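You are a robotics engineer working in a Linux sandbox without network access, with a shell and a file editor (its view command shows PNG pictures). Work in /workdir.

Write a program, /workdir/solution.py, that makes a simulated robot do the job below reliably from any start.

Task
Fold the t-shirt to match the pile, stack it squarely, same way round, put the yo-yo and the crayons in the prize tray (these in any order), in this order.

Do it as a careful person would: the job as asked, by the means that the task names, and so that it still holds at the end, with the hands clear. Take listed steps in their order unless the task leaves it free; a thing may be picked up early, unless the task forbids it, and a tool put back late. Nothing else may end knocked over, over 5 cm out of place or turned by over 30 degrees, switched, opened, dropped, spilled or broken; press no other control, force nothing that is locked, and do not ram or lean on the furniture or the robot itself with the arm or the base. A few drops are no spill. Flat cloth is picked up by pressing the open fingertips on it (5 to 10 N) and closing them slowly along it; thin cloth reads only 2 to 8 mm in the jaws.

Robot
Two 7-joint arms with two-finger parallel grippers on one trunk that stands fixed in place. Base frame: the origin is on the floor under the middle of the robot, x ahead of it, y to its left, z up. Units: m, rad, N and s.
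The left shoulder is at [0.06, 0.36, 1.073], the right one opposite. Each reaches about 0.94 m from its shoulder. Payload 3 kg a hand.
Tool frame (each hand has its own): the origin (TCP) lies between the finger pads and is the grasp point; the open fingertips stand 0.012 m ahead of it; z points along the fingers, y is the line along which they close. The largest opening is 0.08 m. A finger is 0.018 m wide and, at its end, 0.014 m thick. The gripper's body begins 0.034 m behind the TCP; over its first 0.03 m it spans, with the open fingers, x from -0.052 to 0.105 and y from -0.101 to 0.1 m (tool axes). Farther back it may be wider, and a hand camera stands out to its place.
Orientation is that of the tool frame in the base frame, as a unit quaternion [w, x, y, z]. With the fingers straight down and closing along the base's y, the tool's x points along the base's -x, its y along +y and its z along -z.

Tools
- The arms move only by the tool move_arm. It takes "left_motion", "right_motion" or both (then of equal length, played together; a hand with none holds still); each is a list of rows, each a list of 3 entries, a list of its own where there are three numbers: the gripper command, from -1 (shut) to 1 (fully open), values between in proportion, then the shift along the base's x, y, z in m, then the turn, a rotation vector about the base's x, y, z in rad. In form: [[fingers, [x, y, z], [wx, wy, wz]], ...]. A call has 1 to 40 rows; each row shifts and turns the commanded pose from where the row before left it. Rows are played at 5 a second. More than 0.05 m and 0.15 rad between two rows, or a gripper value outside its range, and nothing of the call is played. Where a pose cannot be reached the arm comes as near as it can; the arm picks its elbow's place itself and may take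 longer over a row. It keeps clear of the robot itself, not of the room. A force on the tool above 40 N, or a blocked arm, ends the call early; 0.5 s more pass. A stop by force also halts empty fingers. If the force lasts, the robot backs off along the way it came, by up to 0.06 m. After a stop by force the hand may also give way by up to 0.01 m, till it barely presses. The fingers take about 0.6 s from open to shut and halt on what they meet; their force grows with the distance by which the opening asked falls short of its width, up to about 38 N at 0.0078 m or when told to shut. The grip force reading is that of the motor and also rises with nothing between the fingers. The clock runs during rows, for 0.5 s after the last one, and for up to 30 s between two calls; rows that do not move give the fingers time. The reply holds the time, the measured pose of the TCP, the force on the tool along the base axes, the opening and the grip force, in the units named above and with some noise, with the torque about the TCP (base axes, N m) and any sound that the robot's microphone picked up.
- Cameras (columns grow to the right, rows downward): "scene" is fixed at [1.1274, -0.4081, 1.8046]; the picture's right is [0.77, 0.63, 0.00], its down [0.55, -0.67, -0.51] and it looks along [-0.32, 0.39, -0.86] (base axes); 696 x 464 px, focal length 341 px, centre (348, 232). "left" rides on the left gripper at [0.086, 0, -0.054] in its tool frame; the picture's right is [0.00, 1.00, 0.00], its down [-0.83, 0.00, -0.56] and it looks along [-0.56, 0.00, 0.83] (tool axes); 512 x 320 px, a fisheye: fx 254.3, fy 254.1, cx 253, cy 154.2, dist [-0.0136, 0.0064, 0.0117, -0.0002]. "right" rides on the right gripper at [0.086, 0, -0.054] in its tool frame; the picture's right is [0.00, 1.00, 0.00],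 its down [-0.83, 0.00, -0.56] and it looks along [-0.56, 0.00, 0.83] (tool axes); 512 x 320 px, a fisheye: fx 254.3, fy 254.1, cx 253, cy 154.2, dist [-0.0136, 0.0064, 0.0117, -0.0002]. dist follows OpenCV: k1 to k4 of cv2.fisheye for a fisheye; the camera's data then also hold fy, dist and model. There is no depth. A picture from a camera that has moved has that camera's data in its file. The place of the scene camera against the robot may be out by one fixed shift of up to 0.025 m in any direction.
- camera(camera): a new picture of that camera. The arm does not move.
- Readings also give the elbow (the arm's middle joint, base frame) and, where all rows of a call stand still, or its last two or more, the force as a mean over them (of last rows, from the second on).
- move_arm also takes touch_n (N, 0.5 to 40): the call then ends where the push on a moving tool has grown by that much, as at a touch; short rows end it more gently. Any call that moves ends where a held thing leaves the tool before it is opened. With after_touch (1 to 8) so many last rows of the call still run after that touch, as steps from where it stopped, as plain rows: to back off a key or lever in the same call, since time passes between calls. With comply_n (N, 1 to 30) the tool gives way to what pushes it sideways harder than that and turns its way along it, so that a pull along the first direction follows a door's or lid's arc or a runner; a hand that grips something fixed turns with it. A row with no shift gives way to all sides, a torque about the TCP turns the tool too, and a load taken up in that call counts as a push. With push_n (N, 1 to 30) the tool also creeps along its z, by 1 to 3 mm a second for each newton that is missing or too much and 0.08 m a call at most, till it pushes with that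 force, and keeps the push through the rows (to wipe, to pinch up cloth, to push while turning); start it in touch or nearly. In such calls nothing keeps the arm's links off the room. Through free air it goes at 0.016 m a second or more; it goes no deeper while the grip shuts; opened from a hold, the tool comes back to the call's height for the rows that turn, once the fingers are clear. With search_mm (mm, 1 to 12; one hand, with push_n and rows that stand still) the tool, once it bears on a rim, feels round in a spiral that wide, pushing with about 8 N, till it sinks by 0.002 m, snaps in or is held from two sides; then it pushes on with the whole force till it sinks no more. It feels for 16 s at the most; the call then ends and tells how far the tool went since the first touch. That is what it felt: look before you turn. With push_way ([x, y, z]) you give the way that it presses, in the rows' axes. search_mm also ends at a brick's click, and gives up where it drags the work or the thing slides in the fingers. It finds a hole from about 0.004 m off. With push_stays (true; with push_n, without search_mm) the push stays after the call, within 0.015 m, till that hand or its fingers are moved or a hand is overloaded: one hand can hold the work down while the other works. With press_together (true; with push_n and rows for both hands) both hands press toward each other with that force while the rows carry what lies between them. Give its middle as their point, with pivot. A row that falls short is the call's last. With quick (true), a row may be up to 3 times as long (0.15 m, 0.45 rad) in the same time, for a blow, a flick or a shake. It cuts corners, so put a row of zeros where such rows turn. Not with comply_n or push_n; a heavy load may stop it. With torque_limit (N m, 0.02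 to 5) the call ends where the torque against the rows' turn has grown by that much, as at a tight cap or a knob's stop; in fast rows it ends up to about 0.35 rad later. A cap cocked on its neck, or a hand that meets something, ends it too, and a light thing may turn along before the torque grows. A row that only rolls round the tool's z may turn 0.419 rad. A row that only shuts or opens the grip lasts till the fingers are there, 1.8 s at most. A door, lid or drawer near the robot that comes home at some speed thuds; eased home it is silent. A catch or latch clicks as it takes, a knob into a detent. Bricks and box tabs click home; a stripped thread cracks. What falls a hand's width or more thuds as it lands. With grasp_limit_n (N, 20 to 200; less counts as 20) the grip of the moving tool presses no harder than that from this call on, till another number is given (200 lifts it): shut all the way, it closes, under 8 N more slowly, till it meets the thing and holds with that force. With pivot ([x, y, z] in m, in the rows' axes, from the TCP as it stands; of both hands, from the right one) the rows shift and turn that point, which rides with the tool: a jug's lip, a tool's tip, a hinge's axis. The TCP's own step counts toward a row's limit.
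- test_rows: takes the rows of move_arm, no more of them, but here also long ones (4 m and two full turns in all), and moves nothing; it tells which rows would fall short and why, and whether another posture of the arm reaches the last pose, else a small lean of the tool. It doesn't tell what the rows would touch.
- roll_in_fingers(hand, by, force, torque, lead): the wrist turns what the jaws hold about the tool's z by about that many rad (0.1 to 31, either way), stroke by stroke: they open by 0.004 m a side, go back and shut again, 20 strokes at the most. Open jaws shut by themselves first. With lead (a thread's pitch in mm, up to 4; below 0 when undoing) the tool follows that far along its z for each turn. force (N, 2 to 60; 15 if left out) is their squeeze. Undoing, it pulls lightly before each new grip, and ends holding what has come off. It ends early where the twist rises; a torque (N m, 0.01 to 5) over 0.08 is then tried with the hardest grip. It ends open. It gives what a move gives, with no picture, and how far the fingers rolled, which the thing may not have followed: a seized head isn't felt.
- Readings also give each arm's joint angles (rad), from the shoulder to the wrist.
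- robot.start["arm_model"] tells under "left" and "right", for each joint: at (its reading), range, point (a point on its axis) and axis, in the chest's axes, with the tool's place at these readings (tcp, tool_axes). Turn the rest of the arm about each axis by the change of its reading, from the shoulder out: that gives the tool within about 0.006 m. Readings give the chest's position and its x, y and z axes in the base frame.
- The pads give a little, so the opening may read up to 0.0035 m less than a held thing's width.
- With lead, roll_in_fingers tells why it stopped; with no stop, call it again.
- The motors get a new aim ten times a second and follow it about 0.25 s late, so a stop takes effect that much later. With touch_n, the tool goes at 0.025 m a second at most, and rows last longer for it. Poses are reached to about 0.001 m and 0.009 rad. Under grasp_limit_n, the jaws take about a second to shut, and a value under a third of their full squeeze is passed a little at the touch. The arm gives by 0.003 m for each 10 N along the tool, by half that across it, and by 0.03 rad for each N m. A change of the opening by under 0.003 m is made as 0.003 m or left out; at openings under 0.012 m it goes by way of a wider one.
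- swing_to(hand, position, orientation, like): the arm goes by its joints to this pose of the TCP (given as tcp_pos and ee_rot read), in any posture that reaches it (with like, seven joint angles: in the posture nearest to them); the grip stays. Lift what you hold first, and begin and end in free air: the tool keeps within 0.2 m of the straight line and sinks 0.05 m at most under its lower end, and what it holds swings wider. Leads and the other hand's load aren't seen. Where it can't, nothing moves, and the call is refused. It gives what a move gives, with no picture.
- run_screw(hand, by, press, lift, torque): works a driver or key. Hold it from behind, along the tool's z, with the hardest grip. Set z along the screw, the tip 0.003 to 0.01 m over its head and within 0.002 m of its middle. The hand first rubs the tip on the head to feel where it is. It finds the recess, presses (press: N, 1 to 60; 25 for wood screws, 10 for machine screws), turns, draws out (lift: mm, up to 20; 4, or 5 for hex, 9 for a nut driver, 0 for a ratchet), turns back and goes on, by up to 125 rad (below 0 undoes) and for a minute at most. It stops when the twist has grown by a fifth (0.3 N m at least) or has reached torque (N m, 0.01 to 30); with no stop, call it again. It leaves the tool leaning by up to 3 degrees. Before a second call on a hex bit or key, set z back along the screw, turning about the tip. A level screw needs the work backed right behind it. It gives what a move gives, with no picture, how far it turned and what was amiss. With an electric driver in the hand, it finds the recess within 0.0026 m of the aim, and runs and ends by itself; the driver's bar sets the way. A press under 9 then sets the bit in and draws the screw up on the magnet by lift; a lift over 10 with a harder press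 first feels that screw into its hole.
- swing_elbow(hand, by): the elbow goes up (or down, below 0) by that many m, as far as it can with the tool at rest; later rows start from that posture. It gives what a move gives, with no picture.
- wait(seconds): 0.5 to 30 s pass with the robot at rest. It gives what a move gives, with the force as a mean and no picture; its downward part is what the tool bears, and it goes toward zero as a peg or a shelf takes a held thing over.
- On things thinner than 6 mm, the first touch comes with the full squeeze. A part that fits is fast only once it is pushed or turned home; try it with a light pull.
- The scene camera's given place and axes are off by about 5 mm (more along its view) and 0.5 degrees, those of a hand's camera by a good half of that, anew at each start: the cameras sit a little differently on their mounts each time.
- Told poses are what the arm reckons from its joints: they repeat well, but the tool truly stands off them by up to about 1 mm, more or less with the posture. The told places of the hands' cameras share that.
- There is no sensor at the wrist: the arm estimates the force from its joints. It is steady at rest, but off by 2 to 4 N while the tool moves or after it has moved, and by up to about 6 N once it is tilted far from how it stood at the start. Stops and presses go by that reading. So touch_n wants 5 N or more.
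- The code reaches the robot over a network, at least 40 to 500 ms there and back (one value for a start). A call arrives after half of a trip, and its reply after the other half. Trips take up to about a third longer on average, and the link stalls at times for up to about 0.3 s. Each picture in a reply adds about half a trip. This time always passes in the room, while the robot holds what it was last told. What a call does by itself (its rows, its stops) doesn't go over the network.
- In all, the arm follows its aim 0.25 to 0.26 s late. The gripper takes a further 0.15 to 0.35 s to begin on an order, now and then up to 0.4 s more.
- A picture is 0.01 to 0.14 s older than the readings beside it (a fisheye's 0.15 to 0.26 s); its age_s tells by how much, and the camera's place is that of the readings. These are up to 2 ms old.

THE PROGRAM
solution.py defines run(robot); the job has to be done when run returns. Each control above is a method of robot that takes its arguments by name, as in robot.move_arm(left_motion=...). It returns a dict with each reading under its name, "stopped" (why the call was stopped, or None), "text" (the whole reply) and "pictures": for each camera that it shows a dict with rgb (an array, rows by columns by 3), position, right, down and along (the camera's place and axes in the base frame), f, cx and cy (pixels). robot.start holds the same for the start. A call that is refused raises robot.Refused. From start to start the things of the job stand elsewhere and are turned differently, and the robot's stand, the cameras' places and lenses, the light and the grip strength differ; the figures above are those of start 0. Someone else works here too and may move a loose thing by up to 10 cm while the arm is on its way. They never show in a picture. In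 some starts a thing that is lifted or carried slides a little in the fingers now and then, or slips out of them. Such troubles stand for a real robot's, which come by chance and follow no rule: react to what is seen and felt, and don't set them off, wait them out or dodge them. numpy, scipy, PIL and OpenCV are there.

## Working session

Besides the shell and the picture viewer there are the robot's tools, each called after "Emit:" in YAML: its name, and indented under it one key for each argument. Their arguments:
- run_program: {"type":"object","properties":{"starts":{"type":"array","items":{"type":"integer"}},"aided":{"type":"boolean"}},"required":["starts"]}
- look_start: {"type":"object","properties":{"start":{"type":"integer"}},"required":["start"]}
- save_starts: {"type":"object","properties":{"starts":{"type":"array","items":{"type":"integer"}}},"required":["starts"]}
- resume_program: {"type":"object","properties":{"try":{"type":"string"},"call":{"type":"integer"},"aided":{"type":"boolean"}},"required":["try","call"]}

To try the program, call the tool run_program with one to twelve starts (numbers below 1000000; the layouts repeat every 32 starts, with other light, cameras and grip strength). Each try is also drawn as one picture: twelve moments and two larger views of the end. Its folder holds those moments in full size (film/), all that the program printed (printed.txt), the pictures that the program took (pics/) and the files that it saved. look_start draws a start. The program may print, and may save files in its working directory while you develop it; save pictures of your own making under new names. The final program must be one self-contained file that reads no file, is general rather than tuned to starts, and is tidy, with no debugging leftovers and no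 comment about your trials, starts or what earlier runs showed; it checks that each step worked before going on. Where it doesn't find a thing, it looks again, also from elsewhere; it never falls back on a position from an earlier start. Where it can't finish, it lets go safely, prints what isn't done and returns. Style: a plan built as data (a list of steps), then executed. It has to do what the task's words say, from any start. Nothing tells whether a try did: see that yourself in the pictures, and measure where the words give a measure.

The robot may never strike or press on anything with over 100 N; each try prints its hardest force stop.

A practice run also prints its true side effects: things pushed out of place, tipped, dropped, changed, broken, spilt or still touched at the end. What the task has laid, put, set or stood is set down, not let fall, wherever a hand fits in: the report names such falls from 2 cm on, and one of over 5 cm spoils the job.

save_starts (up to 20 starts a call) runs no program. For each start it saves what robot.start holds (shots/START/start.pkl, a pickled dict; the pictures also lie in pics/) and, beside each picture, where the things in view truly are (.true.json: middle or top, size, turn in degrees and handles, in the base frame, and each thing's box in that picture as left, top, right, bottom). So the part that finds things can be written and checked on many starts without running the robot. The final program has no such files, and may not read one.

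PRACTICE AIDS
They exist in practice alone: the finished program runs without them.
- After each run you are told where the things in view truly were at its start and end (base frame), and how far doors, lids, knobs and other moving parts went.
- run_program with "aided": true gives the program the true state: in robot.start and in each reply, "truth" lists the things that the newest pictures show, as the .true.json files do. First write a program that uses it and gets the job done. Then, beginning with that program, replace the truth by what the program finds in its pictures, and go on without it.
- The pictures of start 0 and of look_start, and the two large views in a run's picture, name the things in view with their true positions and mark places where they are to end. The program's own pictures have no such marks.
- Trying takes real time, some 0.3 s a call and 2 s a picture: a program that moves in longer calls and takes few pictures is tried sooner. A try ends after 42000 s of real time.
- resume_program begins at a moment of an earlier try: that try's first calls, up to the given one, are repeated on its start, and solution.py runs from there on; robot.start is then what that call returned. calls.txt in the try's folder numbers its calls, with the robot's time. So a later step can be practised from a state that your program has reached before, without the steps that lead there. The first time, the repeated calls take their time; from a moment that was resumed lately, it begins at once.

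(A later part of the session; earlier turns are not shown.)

```bash
cd /workdir && cat src/g_stack.py; grep -n "touch_down\|feel_h\|table z" runs/042_start235/log.txt | head -20
```

```text
# ---------------------------------------------------------------- the pile

# The waist is pinched well inside its edges and through every layer, or the hanging flaps would swing open.
WAIST_INSET, WAIST_GAP, ALL_LAYERS = 0.038, 0.06, 0.0051
HALF_HANGING = NECK_SIDE[0] - WAIST - WAIST_GAP / 2 + 0.01
FOLD_HOLD = np.array([-0.09, 0.06])
# While the halves hang, the fingers point toward each other (a share of it per waypoint); it keeps the sides from flaring.
ROLL = np.array([0, 1, 1, 1, 1, 1, 1, 0.8, 0.3, 0, 0])
GYRATION = 0.088
FOLDED_THICKNESS = 0.035
# The pile looks so much smaller than it is, since its edges are rounded, and its sides run together at this angle.
ROUNDING, PILE_TAPER = 0.01, 0.045
BARE_TILTS, COVERED_TILTS = (0, -0.15, -0.3), (0.5, 0.4)


def steered(pile, goal):
    """How near to the goal one push takes the pile when the fingers slip along its side, as tilted ones do."""
    shift, turn = goal.centre - pile.centre, wrap(goal.angle - pile.angle)
    skew = wrap(bearing(shift) - turn / 2 - pile.angle, np.pi / 2)
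    heading = way(bearing(shift) - skew * 0.04 / (shift @ shift + 0.04))
    return Box(pile.centre + shift @ heading * heading, pile.size, goal.angle)


class Stacker(Folder):
    def cloth_on_pile(self, height):
        """The outline and the print of what lies at that height where the pile is."""
        last = self.table.things['pile']
        centre, clear_of_strip = last.centre, self.strip.outside(GRID) > 0 if self.strip else True
        for distance, margin in ((0.42, 0.075), (0.47, 0.045), (0.55, 0.18)):
            picture = self.look(centre, distance)
            view = picture.from_above(self.table.z + height)
            draw(self, picture, None, along_edges(last.corners(), 0.008), height, last.centre, (180, 144))  #dbg
            for blob in things_in(view, 'cloth', (last.outside(GRID) < (margin if self.home else 0.18)) & clear_of_strip)[:1]:
                centre = GRID[blob].mean(0)
                if wholly_seen(hull(blob), view) and (not self.home or 0.75 < blob.sum() * CELL ** 2 / last.size.prod() < 1.3):
                    return outline_of(blob), lettering(blob, view)
        raise Trouble('the pile is not as it should be')

    def see_pile(self):
        """Looks at the pile from above. The angle of its box is the way from the print to the collar."""
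        outline, letters = self.cloth_on_pile(0.75 * self.table.pile_height)
        pile, last = Box.around(outline), self.table.things['pile']
        if self.home and np.abs(pile.facing(last.angle).size - self.home.size).max() > 0.025:
            raise Trouble('the pile has lost its shape')
        if self.home:
            pile = pile.facing(last.angle)
        elif len(letters) * CELL ** 2 > 0.4 * PRINT_AREA:
            pile = pile.facing(pile.angle + np.pi / 2 * pile.local(letters).std(0).argmin())
            pile = pile.facing(pile.angle + np.pi * (pile.local(letters)[:, 0].mean() > 0))
        else:
            raise Trouble('the print on the pile does not show')
        self.table.things['pile'] = pile
        log('pile', self.table.things['pile'])  #dbg
        return self.table.things['pile']

    def measure_pile(self):
        table = self.table
        near_corner = max(table.things['pile'].corners(0.05), key=lambda corner: max(reach_to_spare(hand, corner) for hand in SIDE))
        table.pile_height = self.feel_height(near_corner, table.z + 0.06) - table.z
        self.home = self.see_pile()
        self.half_width = self.home.size[1] / 2 - 0.0055
        self.berth = next(self.berths(), None)
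        log('berth', self.berth)  #dbg

    def berths(self, strip=None):
        """Where one push could take the pile for both hands to lay the shirt on it, the best first."""
        pile, found, ignore = self.table.things['pile'], [], ['pile'] if strip else ['pile', *TOYS]
        shifts = 0.02 * np.array(list(product(range(-25, 26), repeat=2)))
        skews, centres = wrap(bearing(shifts) - pile.angle, np.pi / 2), pile.centre + shifts
        for turn in angles_about(0, 0.75):
            outline = centres[:, None] + turned(along_edges(pile.corners(), 0.05) - pile.centre, turn)
            room = self.table.room(outline, ignore)
            fits = (np.minimum(room, strip.outside(outline) - 0.005) if strip else room).min(1) > 0.01
            askew = np.abs(skews - turn / 2) * shifts.any(1)
            fits &= (askew < min(0.3, 0.45 - abs(turn) / 2)) & (abs(turn) <= 3 * length(shifts))
            fits |= ~shifts.any(1) & (turn == 0)
            costs = length(shifts) + 0.1 * abs(turn) + 0.2 * askew + 0.1 * shifts.any(1)
            for hand, side in SIDE.items():
                laid, raised = (centres + turned(FOLD_HOLD * [1, side] + [back, 0], pile.angle + turn) for back in (0, HALF_HANGING + 0.035))
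                spare = np.minimum(reach_to_spare(hand, laid, STACKING_REACH), reach_to_spare(hand, raised, RAISED_REACH))
                costs += 4 * np.maximum(0.04 - spare, 0) + sum(2 * np.maximum(-reach_to_spare(arm, laid, (0.28, 1)), 0) for arm in SIDE)
                fits &= spare > 0
            found += [(costs[i], Box(centres[i], pile.size, pile.angle + turn)) for i in np.flatnonzero(fits)]
        for cost, berth in sorted(found, key=lambda item: item[0])[:150]:
            berth = pile if np.array_equal(berth.centre, pile.centre) else berth
            berth.cost = cost
            pushes = (pile, berth, BARE_TILTS), (berth, steered(berth, self.home), COVERED_TILTS)
            if berth is pile or all(self.plan_push(*push, ignore, slack=0.005) for push in pushes):
                yield berth

    def plan_push(self, pile, goal, tilts, ignore=('pile',), slack=0.018):
        """A hand and its poses for pushing the pile by its lowest shirt.

        A tilt keeps the hand off what lies on top; the pile is then brought sideways by a swerve."""
        shift, turn = goal.centre - pile.centre, wrap(goal.angle - pile.angle)
        face = pile.facing(bearing(shift) - turn / 2)
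        skew = wrap(bearing(shift) - turn / 2 - face.angle)
        swerve, slant = skew * (tilts == COVERED_TILTS), PILE_TAPER * np.sin(face.angle - pile.angle)
        balanced = -face.size[0] / 2 * np.tan(skew - swerve) - GYRATION ** 2 * turn / max(length(shift), 0.01)

        def pose(aside, yaw, tilt, share, off=0.0, up=0.0):
            bend = swerve * share * (1 - share)
            angle = face.angle + share * turn + 6 * bend
            centre = pile.centre + share * shift + bend * (2 * share - 1) * turned(shift, np.pi / 2)
            place = centre + turned([-face.size[0] / 2 - 0.009 - off * (1 + tilt / 2), aside], angle)
            return np.r_[place, self.table.z + 0.002 + fingertip_drop(tilt) + up, yaw + angle - face.angle, tilt * way(angle - slant)]
        stations = [(0, 0.025, 0.08), (0, 0.025), *zip(np.linspace(0, 1, 7)), (1, 0.025), (1, 0.025, 0.08)]
        hands = [(hand, yaw) for hand in sorted(SIDE, key=lambda hand: -SIDE[hand] * pile.centre[1])
                 for yaw in yaws_for(hand, pile.centre + shift / 2, way(face.angle - slant + np.pi / 2))]
        asides = np.clip(balanced + np.array([0, 0.025, -0.025]), -0.045, 0.045)
        for aside, camera_high, tilt, (hand, yaw) in product(asides, (True, False), tilts, hands):
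            if camera_high != ((np.cos(yaw - face.angle) < 0) == (tilt > 0)):
                continue
            path = np.array([pose(aside, yaw, tilt, *station) for station in stations])
            path[[0, -1]] = [shifted(hand, raised, 0) for raised in path[[0, -1]]]
            if not (overstretch(hand, path[:, :3], path[:, 4:]).max() > slack or np.abs(path[:, 3] - middle_yaw(hand, path)).max() > YAW_PLAY
                    or any(self.table.clash(station, WIDE_OPEN, ignore) for station in path)):
                return hand, path
        return None

    def push_pile(self, goal, tilts):
        pile = self.table.things['pile']
        hand, path = self.plan_push(pile, goal, tilts) or (None, None)
        if not hand or self.arms.shortfall({hand: path}) > 0.004:
            raise OutOfReach('the pile is out of reach')
        log('push', hand, path[2], path[-3])  #dbg
        self.arms.gap[hand] = WIDE_OPEN
        self.arms.travel({**ASIDE, hand: path[0]}, self.table.z + 0.16)
        stuck = self.arms.move({hand: path[1:-2]}, speed=0.025, touch_n=18)
        start, end = path[2], self.arms.pose(hand)
        turn = end[3] - start[3]
        self.table.things['pile'] = Box(end[:2] + turned(pile.centre - start[:2], turn), pile.size, pile.angle + turn)
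        self.arms.move({hand: end + path[-2:] - path[-3]}, speed=0.1)
        if stuck:
            raise Trouble('the pile does not slide')

    def plan_stacking(self, pile, shift=np.zeros(2), most_cost=2.5):
        """Plans to pinch both sides of the strip halfway between collar and hem, and to lay it on the pile."""
        x, y = self.strip.local(self.shirt.outline).T
        hem, collar = np.median(x[(x < 0) & (np.abs(y) < 0.07)]), x.max()
        over_the_edge = max(0, STRIP_LENGTH - (collar - hem)) * -np.sign(self.strip.local(pile.centre)[0])
        waist = (hem + collar + over_the_edge) / 2 + 0.003
        edges = [np.median(y[(np.abs(x - waist) < 0.02) & (y * side > 0)]) - side * WAIST_INSET for side in SIDE.values()]
        hold = np.array([FOLD_HOLD[0], np.ptp(edges) / 2 + 0.005])
        routes = lay_routes(self.strip.place([[waist, edge] for edge in edges]) + shift, pile.place([hold, hold * [1, -1]]),
                            [descent(HALF_HANGING, HALF_HANGING)] * 2, -way(pile.angle),
                            base=self.table.pile_height + 0.006, lift=STRAIGHT_LIFT)
        roll = ROLL * np.interp(self.strip.size[1] - pile.size[1], (-0.007, 0.01), (0.19, 0.27))
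        inward = unit((routes[1] - routes[0])[:, :2]) * roll[:, None]
        grips = {hand: Grip(way(self.strip.angle), route, SIDE[hand] * inward) for hand, route in zip(SIDE, routes)}
        return self.plan_paths([grips], most_cost)

    def choose_berth(self):
        """The best berth that the arms can serve, and how far the strip has to give way to it along its length."""
        strip, options = self.strip, []
        away = -np.sign(strip.local(self.table.things['pile'].centre)[0]) * way(strip.angle)
        for distance in np.arange(0, 0.18, 0.04):
            moved = Box(strip.centre + distance * away, strip.size, strip.angle)
            on_toys = sum(max(0, 0.03 - moved.outside(self.table.things[toy].centre)) for toy in TOYS)
            bother = distance and distance + 0.06 + 3 * on_toys
            options += [(berth.cost + bother, berth, distance * away) for berth in islice(self.berths(moved), 0, 21, 10)]
        for most_cost, (_, berth, shift) in product((1.0, 1.6), sorted(options, key=lambda option: option[0])):
            with suppress(Trouble):
                self.plan_stacking(berth, shift, most_cost)
                log('berth', berth, shift, [round(o[0], 2) for o in options])  #dbg
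                return berth, shift
        raise Trouble('there is no room for the pile where both hands reach')

    def drag_strip(self, shift):
        strip = self.strip
        end = strip.centre + unit(shift) * (strip.size[0] / 2 - 0.035)
        route = [np.r_[end + share * (shift + 0.01 * unit(shift)), up, 0] for share, up in ((0, PINCH_HEIGHT), (0, 0.022), (1, 0.022))]
        paths = self.plan_paths([{hand: Grip(shift, np.array(route))} for hand in SIDE])
        self.pinch(paths)
        self.arms.move({hand: path[1:] for hand, path in paths.items()}, speed=0.06)
        self.let_go(paths, 0.01 * unit(shift))
        self.table.things['shirt'].centre = strip.centre + shift / 2
        self.see_strip()

    def fetch_pile(self):
        berth, shift = self.choose_berth()
        if shift.any():
            self.drag_strip(shift)
        if berth is not self.table.things['pile']:
            self.push_pile(berth, BARE_TILTS)
        self.see_pile()
        self.see_strip()
        self.stacking = self.plan_stacking(self.table.things['pile'])

    def stack(self):
        """Lifts the strip by its waist, so that it folds in half, and lays it on the pile."""
        pile, paths = self.table.things['pile'], self.stacking
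        self.shirt = self.strip = None
        self.pinch(paths, WAIST_GAP, ALL_LAYERS, -0.003)
        self.lift_and_lay(paths, speed=0.18)
        self.let_go(paths, -0.02 * way(pile.angle))
        self.on_pile, self.table.pile_topping = Box(np.zeros(2), pile.size, 0), FOLDED_THICKNESS

    def see_stacked(self):
        """The stacked shirt's outline, its print and the box round its body, in the pile's axes."""
        pile = self.table.things['pile']
        outline, letters = map(pile.local, self.cloth_on_pile(self.table.pile_height + FOLDED_THICKNESS / 2))
        x, y = (outline - outline.mean(0)).T
        sides = [(np.abs(x) < 0.07) & (y * side > 0) for side in (1, -1)]
        return outline, letters, Box.around(outline, np.mean([np.polyfit(x[edge], y[edge], 1)[0] for edge in sides]))

    def check_stack(self):
        pile = self.table.things['pile']
        outline, letters, self.on_pile = self.see_stacked()
        x, y = self.on_pile.local(outline).T
        sticking_out = max(np.max(y * side) - np.median(side * y[(np.abs(x) < 0.08) & (y * side > 0)]) for side in (1, -1))
        off_edges = np.abs(np.abs([outline.min(0), outline.max(0)]) - pile.size / 2).max()
        off_middle = abs(self.on_pile.local(letters.mean(0))[1]) if len(letters) else np.inf
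        log('final', pile.size, outline.min(0), outline.max(0), 'size', self.on_pile.size, 'out/edge/mid/turn', np.array([sticking_out, off_edges, off_middle, self.on_pile.angle]), 'widths', np.array([np.ptp(y[np.abs(x - k) < 0.008]) for k in (-0.08, 0, 0.07)])); snap(self)  #dbg
        if sticking_out > 0.02 or off_edges > 0.027 or off_middle > 0.025 or np.abs(self.on_pile.size - pile.size - ROUNDING).max() > 0.026:
            raise Trouble('the shirt does not lie neatly')

    def unstack(self):
        """Takes the shirt off the pile by its shoulders and lays it out on the table."""
        pile, points = self.table.things['pile'], np.array([shoulder_point(side * 0.085) for side in SIDE.values()])
        _, neck, angle = self.lay_site(('right', 'left'), self.fold_line(-1), pile.centre)
        hanging, self.table.pile_topping = points[0, 0] - HEM[0], 0
        routes = lay_routes(pile.place(self.on_pile.place(points + [self.on_pile.size[0] / 2 - 0.02, 0])), neck + turned(points, angle),
                            [descent(hanging, hanging)] * 2, way(angle))
        for route in routes:
            route[0, 2] += self.table.pile_height + 0.006
        paths = self.plan_paths([{hand: Grip(way(pile.angle), route) for hand, route in zip(SIDE, routes)}])
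        self.pinch(paths)
        self.on_pile, self.heading, self.table.things['shirt'].centre = None, angle, neck + WAIST * way(angle)
        self.lift_and_lay(paths)
        self.let_go(paths, 0.02 * way(angle))
        self.see_strip()

    def find_pile_again(self):
        """Updates the pile's place: by the shirt on it, if that hides it."""
        if not self.on_pile:
            return self.see_pile()
        last, seen = self.table.things['pile'], self.see_stacked()[2]
        angle = last.angle + seen.angle - self.on_pile.angle
        self.table.things['pile'] = Box(last.place(seen.centre) - turned(self.on_pile.centre, angle), last.size, angle)
        log('final', self.table.things['pile'].centre - self.home.centre, angle - self.home.angle, 'size', seen.size); snap(self)  #dbg
        return self.table.things['pile']

    def return_pile(self):
        for allowed in (0.015, 0.03, 0.04):
            if not self.home or length(self.table.things['pile'].centre - self.home.centre) < allowed:
                return
            with suppress(OutOfReach):
                self.push_pile(steered(self.table.things['pile'], self.home), COVERED_TILTS)
                self.find_pile_again()
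        raise Trouble('the pile is not back in its place')
12:  9 touch_down t=19.3 r=20 r [ 0.58  -0.141  0.792  0.394 -0.     0.002] F[0.6, 2.4, -0.6] w80.0 q[ 0.5  0.5 -0.1  2.1  0.1  0.5 -0.1] stopped in row 8 (right hand): the force on the tool changed by as muc 
13: 10 feel_heigh t=20.2 r=20 r [ 0.579 -0.14   0.801  0.403  0.     0.   ] F[0.3, 0.9, -1.0] w80.0 q[ 0.5  0.5 -0.1  2.2  0.1  0.5 -0.1]  
14:table z 0.7797860294311586
17: 12 touch_down t=34.1 r=31 r [ 0.535 -0.515  0.818 -0.313 -0.    -0.002] F[0.5, 1.5, -0.4] w80.0 q[ 0.1  0.4 -0.4  2.4  0.3  0.4 -0.2]  
18: 13 touch_down t=37.9 r=34 r [ 0.535 -0.515  0.799 -0.313  0.     0.   ] F[-0.2, -0.4, 2.1] w80.0 q[ 0.1  0.4 -0.3  2.4  0.4  0.4 -0.3] stopped in row 15 (right hand): the force on the tool changed by as mu 
19: 14 feel_heigh t=39.0 r=36 r [ 0.535 -0.516  0.881 -0.313  0.002 -0.002] F[0.6, 0.8, -0.6] w80.0 q[ 0.2  0.2 -0.5  2.4  0.2  0.6 -0.1]  
```

```bash
cd /workdir && cat src/d_table.py; grep -n "HEIGHT" src/b_vision.py
```

```text
# ---------------------------------------------------------------- what is on the table

TOYS = ('crayons', 'yo-yo')
HEIGHT = {'yo-yo': 0.032, 'crayons': 0.02, 'tray': 0.03}
LEAST_AREA = {'yo-yo': 0.0012, 'crayons': 0.0015, 'tray': 0.01, 'cloth': 0.012}


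def things_in(view, kind, region):
    """The blobs of one kind within a region, with their prints and highlights filled in."""
    mask = view[kind] & region
    if kind != 'cloth':
        mask = ~opened(~mask, 0.015)
    return blobs(opened(ndimage.binary_fill_holes(mask), 1.5 * CELL), LEAST_AREA[kind])


def wholly_seen(blob, view):
    return view['seen'][depth(blob) > -0.008].all()


def gripper_skin(gap):
    """Points on the fingers and on the gripper's body, in the tool's axes."""
    fingers = product((-0.011, 0.011), np.outer((1, -1), (gap / 2, gap / 2 + 0.016)).ravel(), (FINGERTIP,))
    body = product(np.linspace(-0.052, 0.105, 12), np.linspace(-0.1, 0.1, 11), (-0.034, -0.1))
    return np.array([*fingers, *body])


class Table:
    """The table top and the things on it, from pictures taken high above it."""

    def __init__(self, pictures, z):
        self.pictures, self.z = pictures, z
        views = [picture.from_above(z) for picture in pictures]
        bare, seen = (np.sum([view[kind] for view in views], 0) for kind in ('table', 'seen'))
        found = blobs(opened(bare > seen / 2, 0.01), 0.1)
        if not found:
            raise Trouble('no table in sight')
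        self.extent = Box.around(GRID[found[0]]).facing(0)
        beyond = self.extent.outside(GRID)
        self.top = hull(blobs(opened((bare > 0) & (beyond < 0), 0.01), 0.1)[0])
        self.things = {}
        for picture in pictures:
            self.note(picture, picture.from_above(z + 0.02))
        known = np.any([view[kind] for view in views for kind in LEAST_AREA], 0)
        unknown = (beyond < -0.01) & ~known & (bare == 0) & (seen > 0)
        self.from_edge = depth(self.top)
        standing = [hull(blob) for blob in blobs(opened(unknown, 0.025), 0.015) if self.from_edge[blob].max() > 0.03]
        self.from_fixtures = -depth(np.any([np.zeros_like(unknown), *standing], 0))
        self.fixtures = self.from_fixtures < 0  #dbg
        self.pile_height, self.pile_topping = 0.06, 0

    def note(self, picture, view):
        """Keeps, for each thing, the sighting from most nearly above it."""
        found = [(kind, blob) for kind in HEIGHT for blob in things_in(view, kind, self.top)[:1]]
        for blob in things_in(view, 'cloth', self.top)[:2]:
            square = blob.sum() * CELL ** 2 > 0.85 * Box.around(GRID[blob]).size.prod()
            found.append(('pile' if square else 'shirt', blob))
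        for name, blob in found:
            box = Box.around(GRID[blob])
            box.slant = length(box.centre - picture.position[:2]) + (not wholly_seen(blob, view))
            if name not in self.things or box.slant < self.things[name].slant:
                self.things[name] = box

    def room(self, points, ignore=()):
        """How far each point is from the table's edge and from the things on it."""
        gaps = [box.outside(points) - 0.02 * (name == 'pile') for name, box in self.things.items() if name != 'shirt' and name not in ignore]
        return np.min([sample(self.from_edge, points), sample(self.from_fixtures, points), *gaps], 0)

    def relief(self, points, ignore=()):
        """How high things stand at each point."""
        heights = [np.clip(3.2 * (0.005 - sample(self.from_fixtures, points)), 0, 0.3)]
        for name, height in {**HEIGHT, 'pile': self.pile_height + self.pile_topping}.items():
            if name in self.things and name not in ignore:
                beyond = self.things[name].outside(points[..., :2])
                heights.append(height * ((beyond < 0.003) & ((beyond > -0.008) | (name != 'tray'))))
        return np.max(heights, 0)

    def clash(self, pose, gap, ignore=(), shifts=np.zeros(3)):
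        """How deep the gripper would stand in things, at the pose or at each shift from it."""
        skin = gripper_skin(gap) @ tool_axes(pose).T + pose[:3] + shifts[..., None, :]
        heights = self.relief(skin, ignore)
        return np.max((self.z + heights - skin[..., 2]) * (heights > 0), -1, initial=0)

    def best_site(self, cloth, holds, angles, near, ignore=(), extra_cost=None):
        """Where a piece of work fits: the cloth's points on free table, each hold (hand, point, reach) within reach.

        The angles come in order of preference. Returns the misfit, and the place and angle of the work's axes."""
        origins = GRID[::6, ::6][self.from_edge[::6, ::6] > -0.1]
        sites = []
        for angle in angles:
            cramped = np.maximum(0.025 - self.room(origins[:, None] + turned(cloth, angle), ignore), 0)
            misfit = cramped.max(1) + 60 * cramped.max(1) ** 2 + 3 * cramped.mean(1)
            misfit += 0.02 * length(origins + turned(cloth.mean(0), angle) - near) + 0.02 * abs(angle - angles[0])
            if extra_cost:
                misfit += extra_cost(origins, angle)
            for hand, point, reach in holds:
                places = origins + turned(point, angle)
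                spare = reach_to_spare(hand, places, reach)
                misfit += (1.5 if reach == RAISED_REACH else 5) * np.maximum(0.01 - spare, 0) + 0.15 * np.maximum(0.07 - spare, 0)
                if reach != RAISED_REACH:
                    misfit += (6 if reach == FAR_HAND_REACH else 2) * np.maximum(0.08 - sample(self.from_fixtures, places), 0)
                    misfit += sum(0.3 * np.maximum(0.1 - self.things[toy].outside(places), 0) for toy in TOYS if toy not in ignore)
            sites.append((misfit.min(), origins[misfit.argmin()], angle))
        return min(sites, key=lambda site: site[0])


def angles_about(angle, play, step=0.15):
    return angle + np.array(sorted(np.arange(-round(play / step), round(play / step) + 1) * step, key=abs))
```

```bash
cd /workdir && cat src/b_vision.py; cat dev/t_put.py
```

```text
# ---------------------------------------------------------------- maps of the table, seen from above

CELL = 0.0025
ORIGIN = np.array([-0.2, -1.2])
GRID = ORIGIN + CELL * np.stack(np.meshgrid(np.arange(600), np.arange(960), indexing='ij'), -1)


def sample(field, points):
    cells = np.clip(np.rint((np.asarray(points)[..., :2] - ORIGIN) / CELL), 0, np.array(field.shape) - 1).astype(int)
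    return field[cells[..., 0], cells[..., 1]]


def depth(mask):
    """The distance to the mask's edge: above 0 inside, below 0 outside."""
    inner, outer = (cv2.distanceTransform(np.uint8(m), cv2.DIST_L2, 5) for m in (mask, ~mask))
    return CELL * np.clip(inner - outer, -1000, 1000)


def opened(mask, radius):
    return depth(depth(mask) > radius) >= -radius


def blobs(mask, least_area):
    """The mask's connected parts, largest first."""
    labels, _ = ndimage.label(mask)
    areas = np.bincount(labels.ravel())[1:] * CELL ** 2
    return [labels == i + 1 for i in np.argsort(-areas) if areas[i] >= least_area]


def hull(mask):
    corners = cv2.convexHull(cv2.findNonZero(np.uint8(mask)))
    return cv2.fillConvexPoly(np.zeros(mask.shape, np.uint8), corners, 1) > 0


def outline_of(mask):
    """Points 5 mm apart round a blob, counter-clockwise."""
    contours, _ = cv2.findContours(np.uint8(mask), cv2.RETR_EXTERNAL, cv2.CHAIN_APPROX_NONE)
    points = ORIGIN + CELL * max(contours, key=len)[:, 0, ::-1]
    points = ndimage.gaussian_filter1d(points, 1.0, axis=0, mode='wrap')
    run = np.r_[0, np.cumsum(length(np.diff(points, axis=0)))]
    return np.stack([np.interp(np.arange(0, run[-1], 0.005), run, column) for column in points.T], -1)


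class Picture:
    """A hand camera's picture, taken with open jaws, as two tints: how green and how warm each pixel is.

    The camera's colour cast is read off the white fingers, unless it is known already."""

    def __init__(self, shot, cast=None):
        self.rgb = shot['rgb']  #dbg
        self.camera = {key: np.asarray(value, float) for key, value in shot.items()
                       if key in ('position', 'right', 'down', 'along', 'f', 'fy', 'cx', 'cy', 'dist')}
        self.position = self.camera['position']
        red, green, blue = cv2.split(np.log(cv2.GaussianBlur(np.float32(shot['rgb']), (0, 0), 0.8) + 4))
        tints = np.dstack([green - (red + blue) / 2, red - blue])
        rows, columns = np.indices(red.shape)
        across, down = np.abs(columns - shot['cx']) / shot['f'], (rows - shot['cy']) / shot['f']
        fingers = (np.abs(across - 0.49) < 0.04) & (np.abs(down - 0.45) < 0.03)
        gripper = (down > 0.48) | ((down > 0.15) & (across > 0.28) & (across < 0.45 + down))
        vignette = np.hypot(across, down) > 1.0
        self.cast = np.median(tints[fingers], 0) if cast is None else cast
        self.tints = np.float32(np.dstack([tints - self.cast, ~gripper & ~vignette]))

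    def pixels(self, points):
        c = self.camera
        x, y, z = ((points - self.position) @ c[axis] for axis in ('right', 'down', 'along'))
        off_axis = np.hypot(x, y) + 1e-9
        angle = np.minimum(np.arctan2(off_axis, z), 1.5)
        scale = angle * np.polyval(np.r_[c['dist'][::-1], 1], angle ** 2) / off_axis
        return np.float32(c['cx'] + c['f'] * scale * x), np.float32(c['cy'] + c['fy'] * scale * y)

    def from_above(self, z, grid=GRID):
        """What the picture shows at each place of the grid, taking all of it to lie at height z."""
        green, warm, clear = cv2.split(cv2.remap(self.tints, *self.pixels(at_height(grid, z)), cv2.INTER_LINEAR))
        kinds = {'table': (green > 0.06) & (np.abs(warm) < 0.35),
                 'cloth': (warm > 0.65) & (green > -0.17),
                 'yo-yo': (warm > 0.6) & (green < -0.28),
                 'crayons': (warm < -0.4) & (green > -0.17),
                 'tray': (warm < 0.1) & (green < -0.17),
                 'seen': True}
        return {kind: mask & (clear > 0.99) for kind, mask in kinds.items()}


def height_where_views_agree(pictures, kind, heights, grid):
    """The height of a flat thing: that at which two pictures put it in the same place."""
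    def mismatch(z):
        a, b = (picture.from_above(z, grid) for picture in pictures)
        both = a['seen'] & b['seen']
        return (((a[kind] ^ b[kind]) & both).sum() + 1) / (((a[kind] | b[kind]) & both).sum() + 1)
    return min(heights, key=mismatch)


def lettering(blob, view):
    """The places of the white print inside a blob of cloth."""
    return GRID[(depth(blob) > 0.008) & view['seen'] & ~view['cloth'] & ~view['table'] & ~view['yo-yo']]


# ---------------------------------------------------------------- the shirt's pattern
# Its axes: x runs from the hem toward the collar, with the neck at 0; y is the distance from the middle line.

HALF_PATTERN = np.array([[-0.468, 0.170], [-0.193, 0.172], [-0.202, 0.212], [-0.118, 0.264],
                         [-0.044, 0.148], [-0.009, 0.066], [0.005, 0.058], [-0.008, 0.015]])
HEM, SLEEVE, SHOULDER_END, NECK_SIDE = HALF_PATTERN[[0, 3, 4, 5]]
PRINT_MIDDLE, PRINT_AREA = np.array([-0.16, 0.0]), 0.008
WAIST, DIAGONAL = (HEM[0] + NECK_SIDE[0]) / 2, length(SLEEVE - HEM * [1, -1])
PATTERN = along_edges(np.vstack([HALF_PATTERN * [1, -1], HALF_PATTERN[::-1]]), 0.005)
PATTERN_EDGES = edge_directions(PATTERN)
EDGE_WEIGHT = 0.015


@dataclass
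class Corner:
    """A corner of an outline. Its sharpness runs from 0 (none) over 0.7 (square) to 1."""
    index: int
    place: np.ndarray
    pointing: np.ndarray
    sharpness: float

    @property
    def grip(self):
        return self.place - self.pointing * np.interp(self.sharpness, (0.75, 0.95), (0.02, 0.035))


def corners_of(outline, trusted):
    pointing = (unit(outline - np.roll(outline, 7, 0)) + unit(outline - np.roll(outline, -7, 0))) / 2
    sharpness = (pointing * turned(edge_directions(outline, 7), -np.pi / 2)).sum(1)
    peaks = (sharpness == ndimage.maximum_filter1d(sharpness, 9, mode='wrap')) & (sharpness > 0.1) & trusted
    return [Corner(i, outline[i], unit(pointing[i]), sharpness[i]) for i in np.flatnonzero(peaks)]


class Shirt:
    """The shirt as it lies: its outline, and the flat pattern laid over it where the two agree best."""

    def __init__(self, blob, view, hidden, expected=None):
        self.blob, self.middle = blob, GRID[blob].mean(0)
        self.outline = outline_of(blob)
        self.true_edge = sample(depth(hidden), self.outline) < -0.008
        self.points, self.edges = self.outline[self.true_edge], edge_directions(self.outline)[self.true_edge]
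        self.tree = cKDTree(np.hstack([self.points, EDGE_WEIGHT * self.edges]))
        self.corners, self.letters = corners_of(self.outline, self.true_edge), lettering(blob, view)
        self.face_up = len(self.letters) * CELL ** 2 > 0.1 * PRINT_AREA
        fits = [self.refined(*guess) for guess in ([expected] if expected else self.guesses())]
        self.adopt(*max(fits, key=lambda fit: self.merit(*fit)))
        self.recognised = self.merit(self.neck, self.angle) > (0.25 if expected else 0.4 if self.print_shows() else 0.55)

    def adopt(self, neck, angle):
        self.neck, self.angle = neck, angle
        from_hidden_edge = cKDTree(self.outline[~self.true_edge]).query(self.place(PATTERN))[0]
        self.gaps = np.minimum(self.matches(neck, angle)[0], from_hidden_edge)

    def guesses(self):
        """Each pair of parallel bits of outline and pattern votes for a place of the neck."""
        found = []
        for angle in np.radians(np.arange(0, 360, 5)):
            seen, own = np.nonzero(self.edges @ turned(PATTERN_EDGES, angle).T > 0.98)
            necks = self.points[seen] - turned(PATTERN, angle)[own] - self.middle
            votes = ndimage.gaussian_filter(np.histogram2d(*necks.T, 100, [[-0.5, 0.5]] * 2)[0], 1.0)
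            best = np.array(np.unravel_index(votes.argmax(), votes.shape))
            found.append((votes.max(), self.middle + best * 0.01 - 0.495, angle))
        return [guess[1:] for guess in sorted(found, key=lambda guess: -guess[0])[:24]]

    def matches(self, neck, angle):
        return self.tree.query(np.hstack([neck + turned(PATTERN, angle), EDGE_WEIGHT * turned(PATTERN_EDGES, angle)]))

    def refined(self, neck, angle):
        for tolerance in (0.025, 0.02, 0.015, 0.015, 0.012, 0.012):
            gaps, nearest = self.matches(neck, angle)
            arms, normals = turned(PATTERN, angle), turned(PATTERN_EDGES, angle + np.pi / 2)
            weights = np.exp(-(gaps / tolerance) ** 2 / 2)
            errors = ((self.points[nearest] - neck - arms) * normals).sum(1)
            slopes = np.c_[normals, (turned(arms, np.pi / 2) * normals).sum(1)]
            step = np.linalg.solve(slopes.T * weights @ slopes + np.diag([1, 1, 0.05]), slopes.T @ (weights * errors))
            neck, angle = neck + step[:2], angle + step[2]
        return neck, wrap(angle)

    def merit(self, neck, angle):
        """The length of outline that agrees, less what speaks against this fit."""
        agreed = np.exp(-(self.matches(neck, angle)[0] / 0.009) ** 2 / 2).sum()
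        polygon = np.float32(PATTERN[::3])
        astray = sum(cv2.pointPolygonTest(polygon, p.tolist(), True) < -0.025 for p in turned(self.points - neck, -angle))
        misprint = length(neck + turned(PRINT_MIDDLE, angle) - self.letters.mean(0)) if self.face_up else 0
        return 0.005 * (agreed - 0.5 * astray) - 3 * max(0, misprint - 0.04)

    def place(self, points):
        return self.neck + turned(points, self.angle)

    def inside(self, place, margin=0.012):
        """The nearest place that lies at least that far within the cloth."""
        places = GRID[depth(self.blob) >= margin]
        return place if length(places - place).min() < CELL else places[length(places - place).argmin()]

    def flatness(self, point, reach=0.06):
        """The share of the pattern's edge round that point which the outline shows."""
        return np.mean(self.gaps[length(PATTERN - point) < reach] < 0.02)

    def print_shows(self):
        """Whether the chest is up, with no sleeve lying on it."""
        aside = turned(self.letters - self.neck, -self.angle)[:, 1]
        return min((aside > 0).sum(), (aside < 0).sum()) * CELL ** 2 > 0.3 * PRINT_AREA

    def corner_at(self, point, within):
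        """The outline's corner that best stands for that corner of the pattern, if there is one."""
        near = [c for c in self.corners if c.sharpness > 0.4 and length(c.place - self.place(point)) < within]
        return min(near, key=lambda c: length(c.place - self.place(point)) - 0.05 * c.sharpness, default=None)

    def spot(self, point):
        """Where a point of the pattern lies, going by the outline next to it."""
        near, neck = length(PATTERN - point) < 0.07, self.neck
        for _ in range(4):
            gaps, nearest = self.matches(neck, self.angle)
            normals, weights = turned(PATTERN_EDGES, self.angle + np.pi / 2), near * np.exp(-(gaps / 0.025) ** 2)
            errors = ((self.points[nearest] - neck - turned(PATTERN, self.angle)) * normals).sum(1)
            neck = neck + np.linalg.solve(normals.T * weights @ normals + 3 * np.eye(2), normals.T @ (weights * errors))
        return neck + turned(point, self.angle)


import sys,glob,re,pickle
sys.path.insert(0,'/workdir/dev')
from lib import *
ev=lambda s:eval(s,{'Box':Box,'array':np.array,'np':np})
A=lambda s:np.array(s.split(),float)
for b in sys.argv[1:]:
  for d in sorted(glob.glob(f'/workdir/runs/{b}_start*')):
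    t=open(d+'/log.txt').read()
    for m in re.finditer(r'^carry (\S+) (\w+) \[([^\]]*)\] \[([^\]]*)\]',t,re.M):
        name,hand,take,put=m[1],m[2],A(m[3]),A(m[4]); trays=re.findall(r'found tray (.*)',t[:m.start()])
        if not trays or ev(trays[-1]).outside(put[:2])>0: continue
        f=re.search(r'found %s (.*)'%name,t[m.end():]); seg=t[m.end():m.end()+f.start()]
        if 'trouble' in seg: continue
        toy,tray=ev(f[1]),ev(trays[-1]); z=float(re.search(r'table z (\S+)',t)[1])
        n=re.search(r'p\d\d\d_\w+',seg)[0]; v=Picture(pickle.load(open(f'{d}/{n}.pkl','rb'))).from_above(z)
        bl=things_in(v,name,v['seen'])[:1]; near=turned(GRID[bl[0]]-take[:2],-take[3]) if bl else np.zeros((1,2))
        print(d[-12:],name[:3],hand[0],'turn %5.2f tilt %5.2f'%(put[3]-take[3],take[4:]@way(take[3])),'err',turned(toy.centre-put[:2],-put[3]),'near %.3f'%near[:,0].min(),'out %.3f'%tray.outside(toy.centre+rim_of(toy)).max(),'stops',len(re.findall('set_down.*stopped',seg)),toy.size)
```

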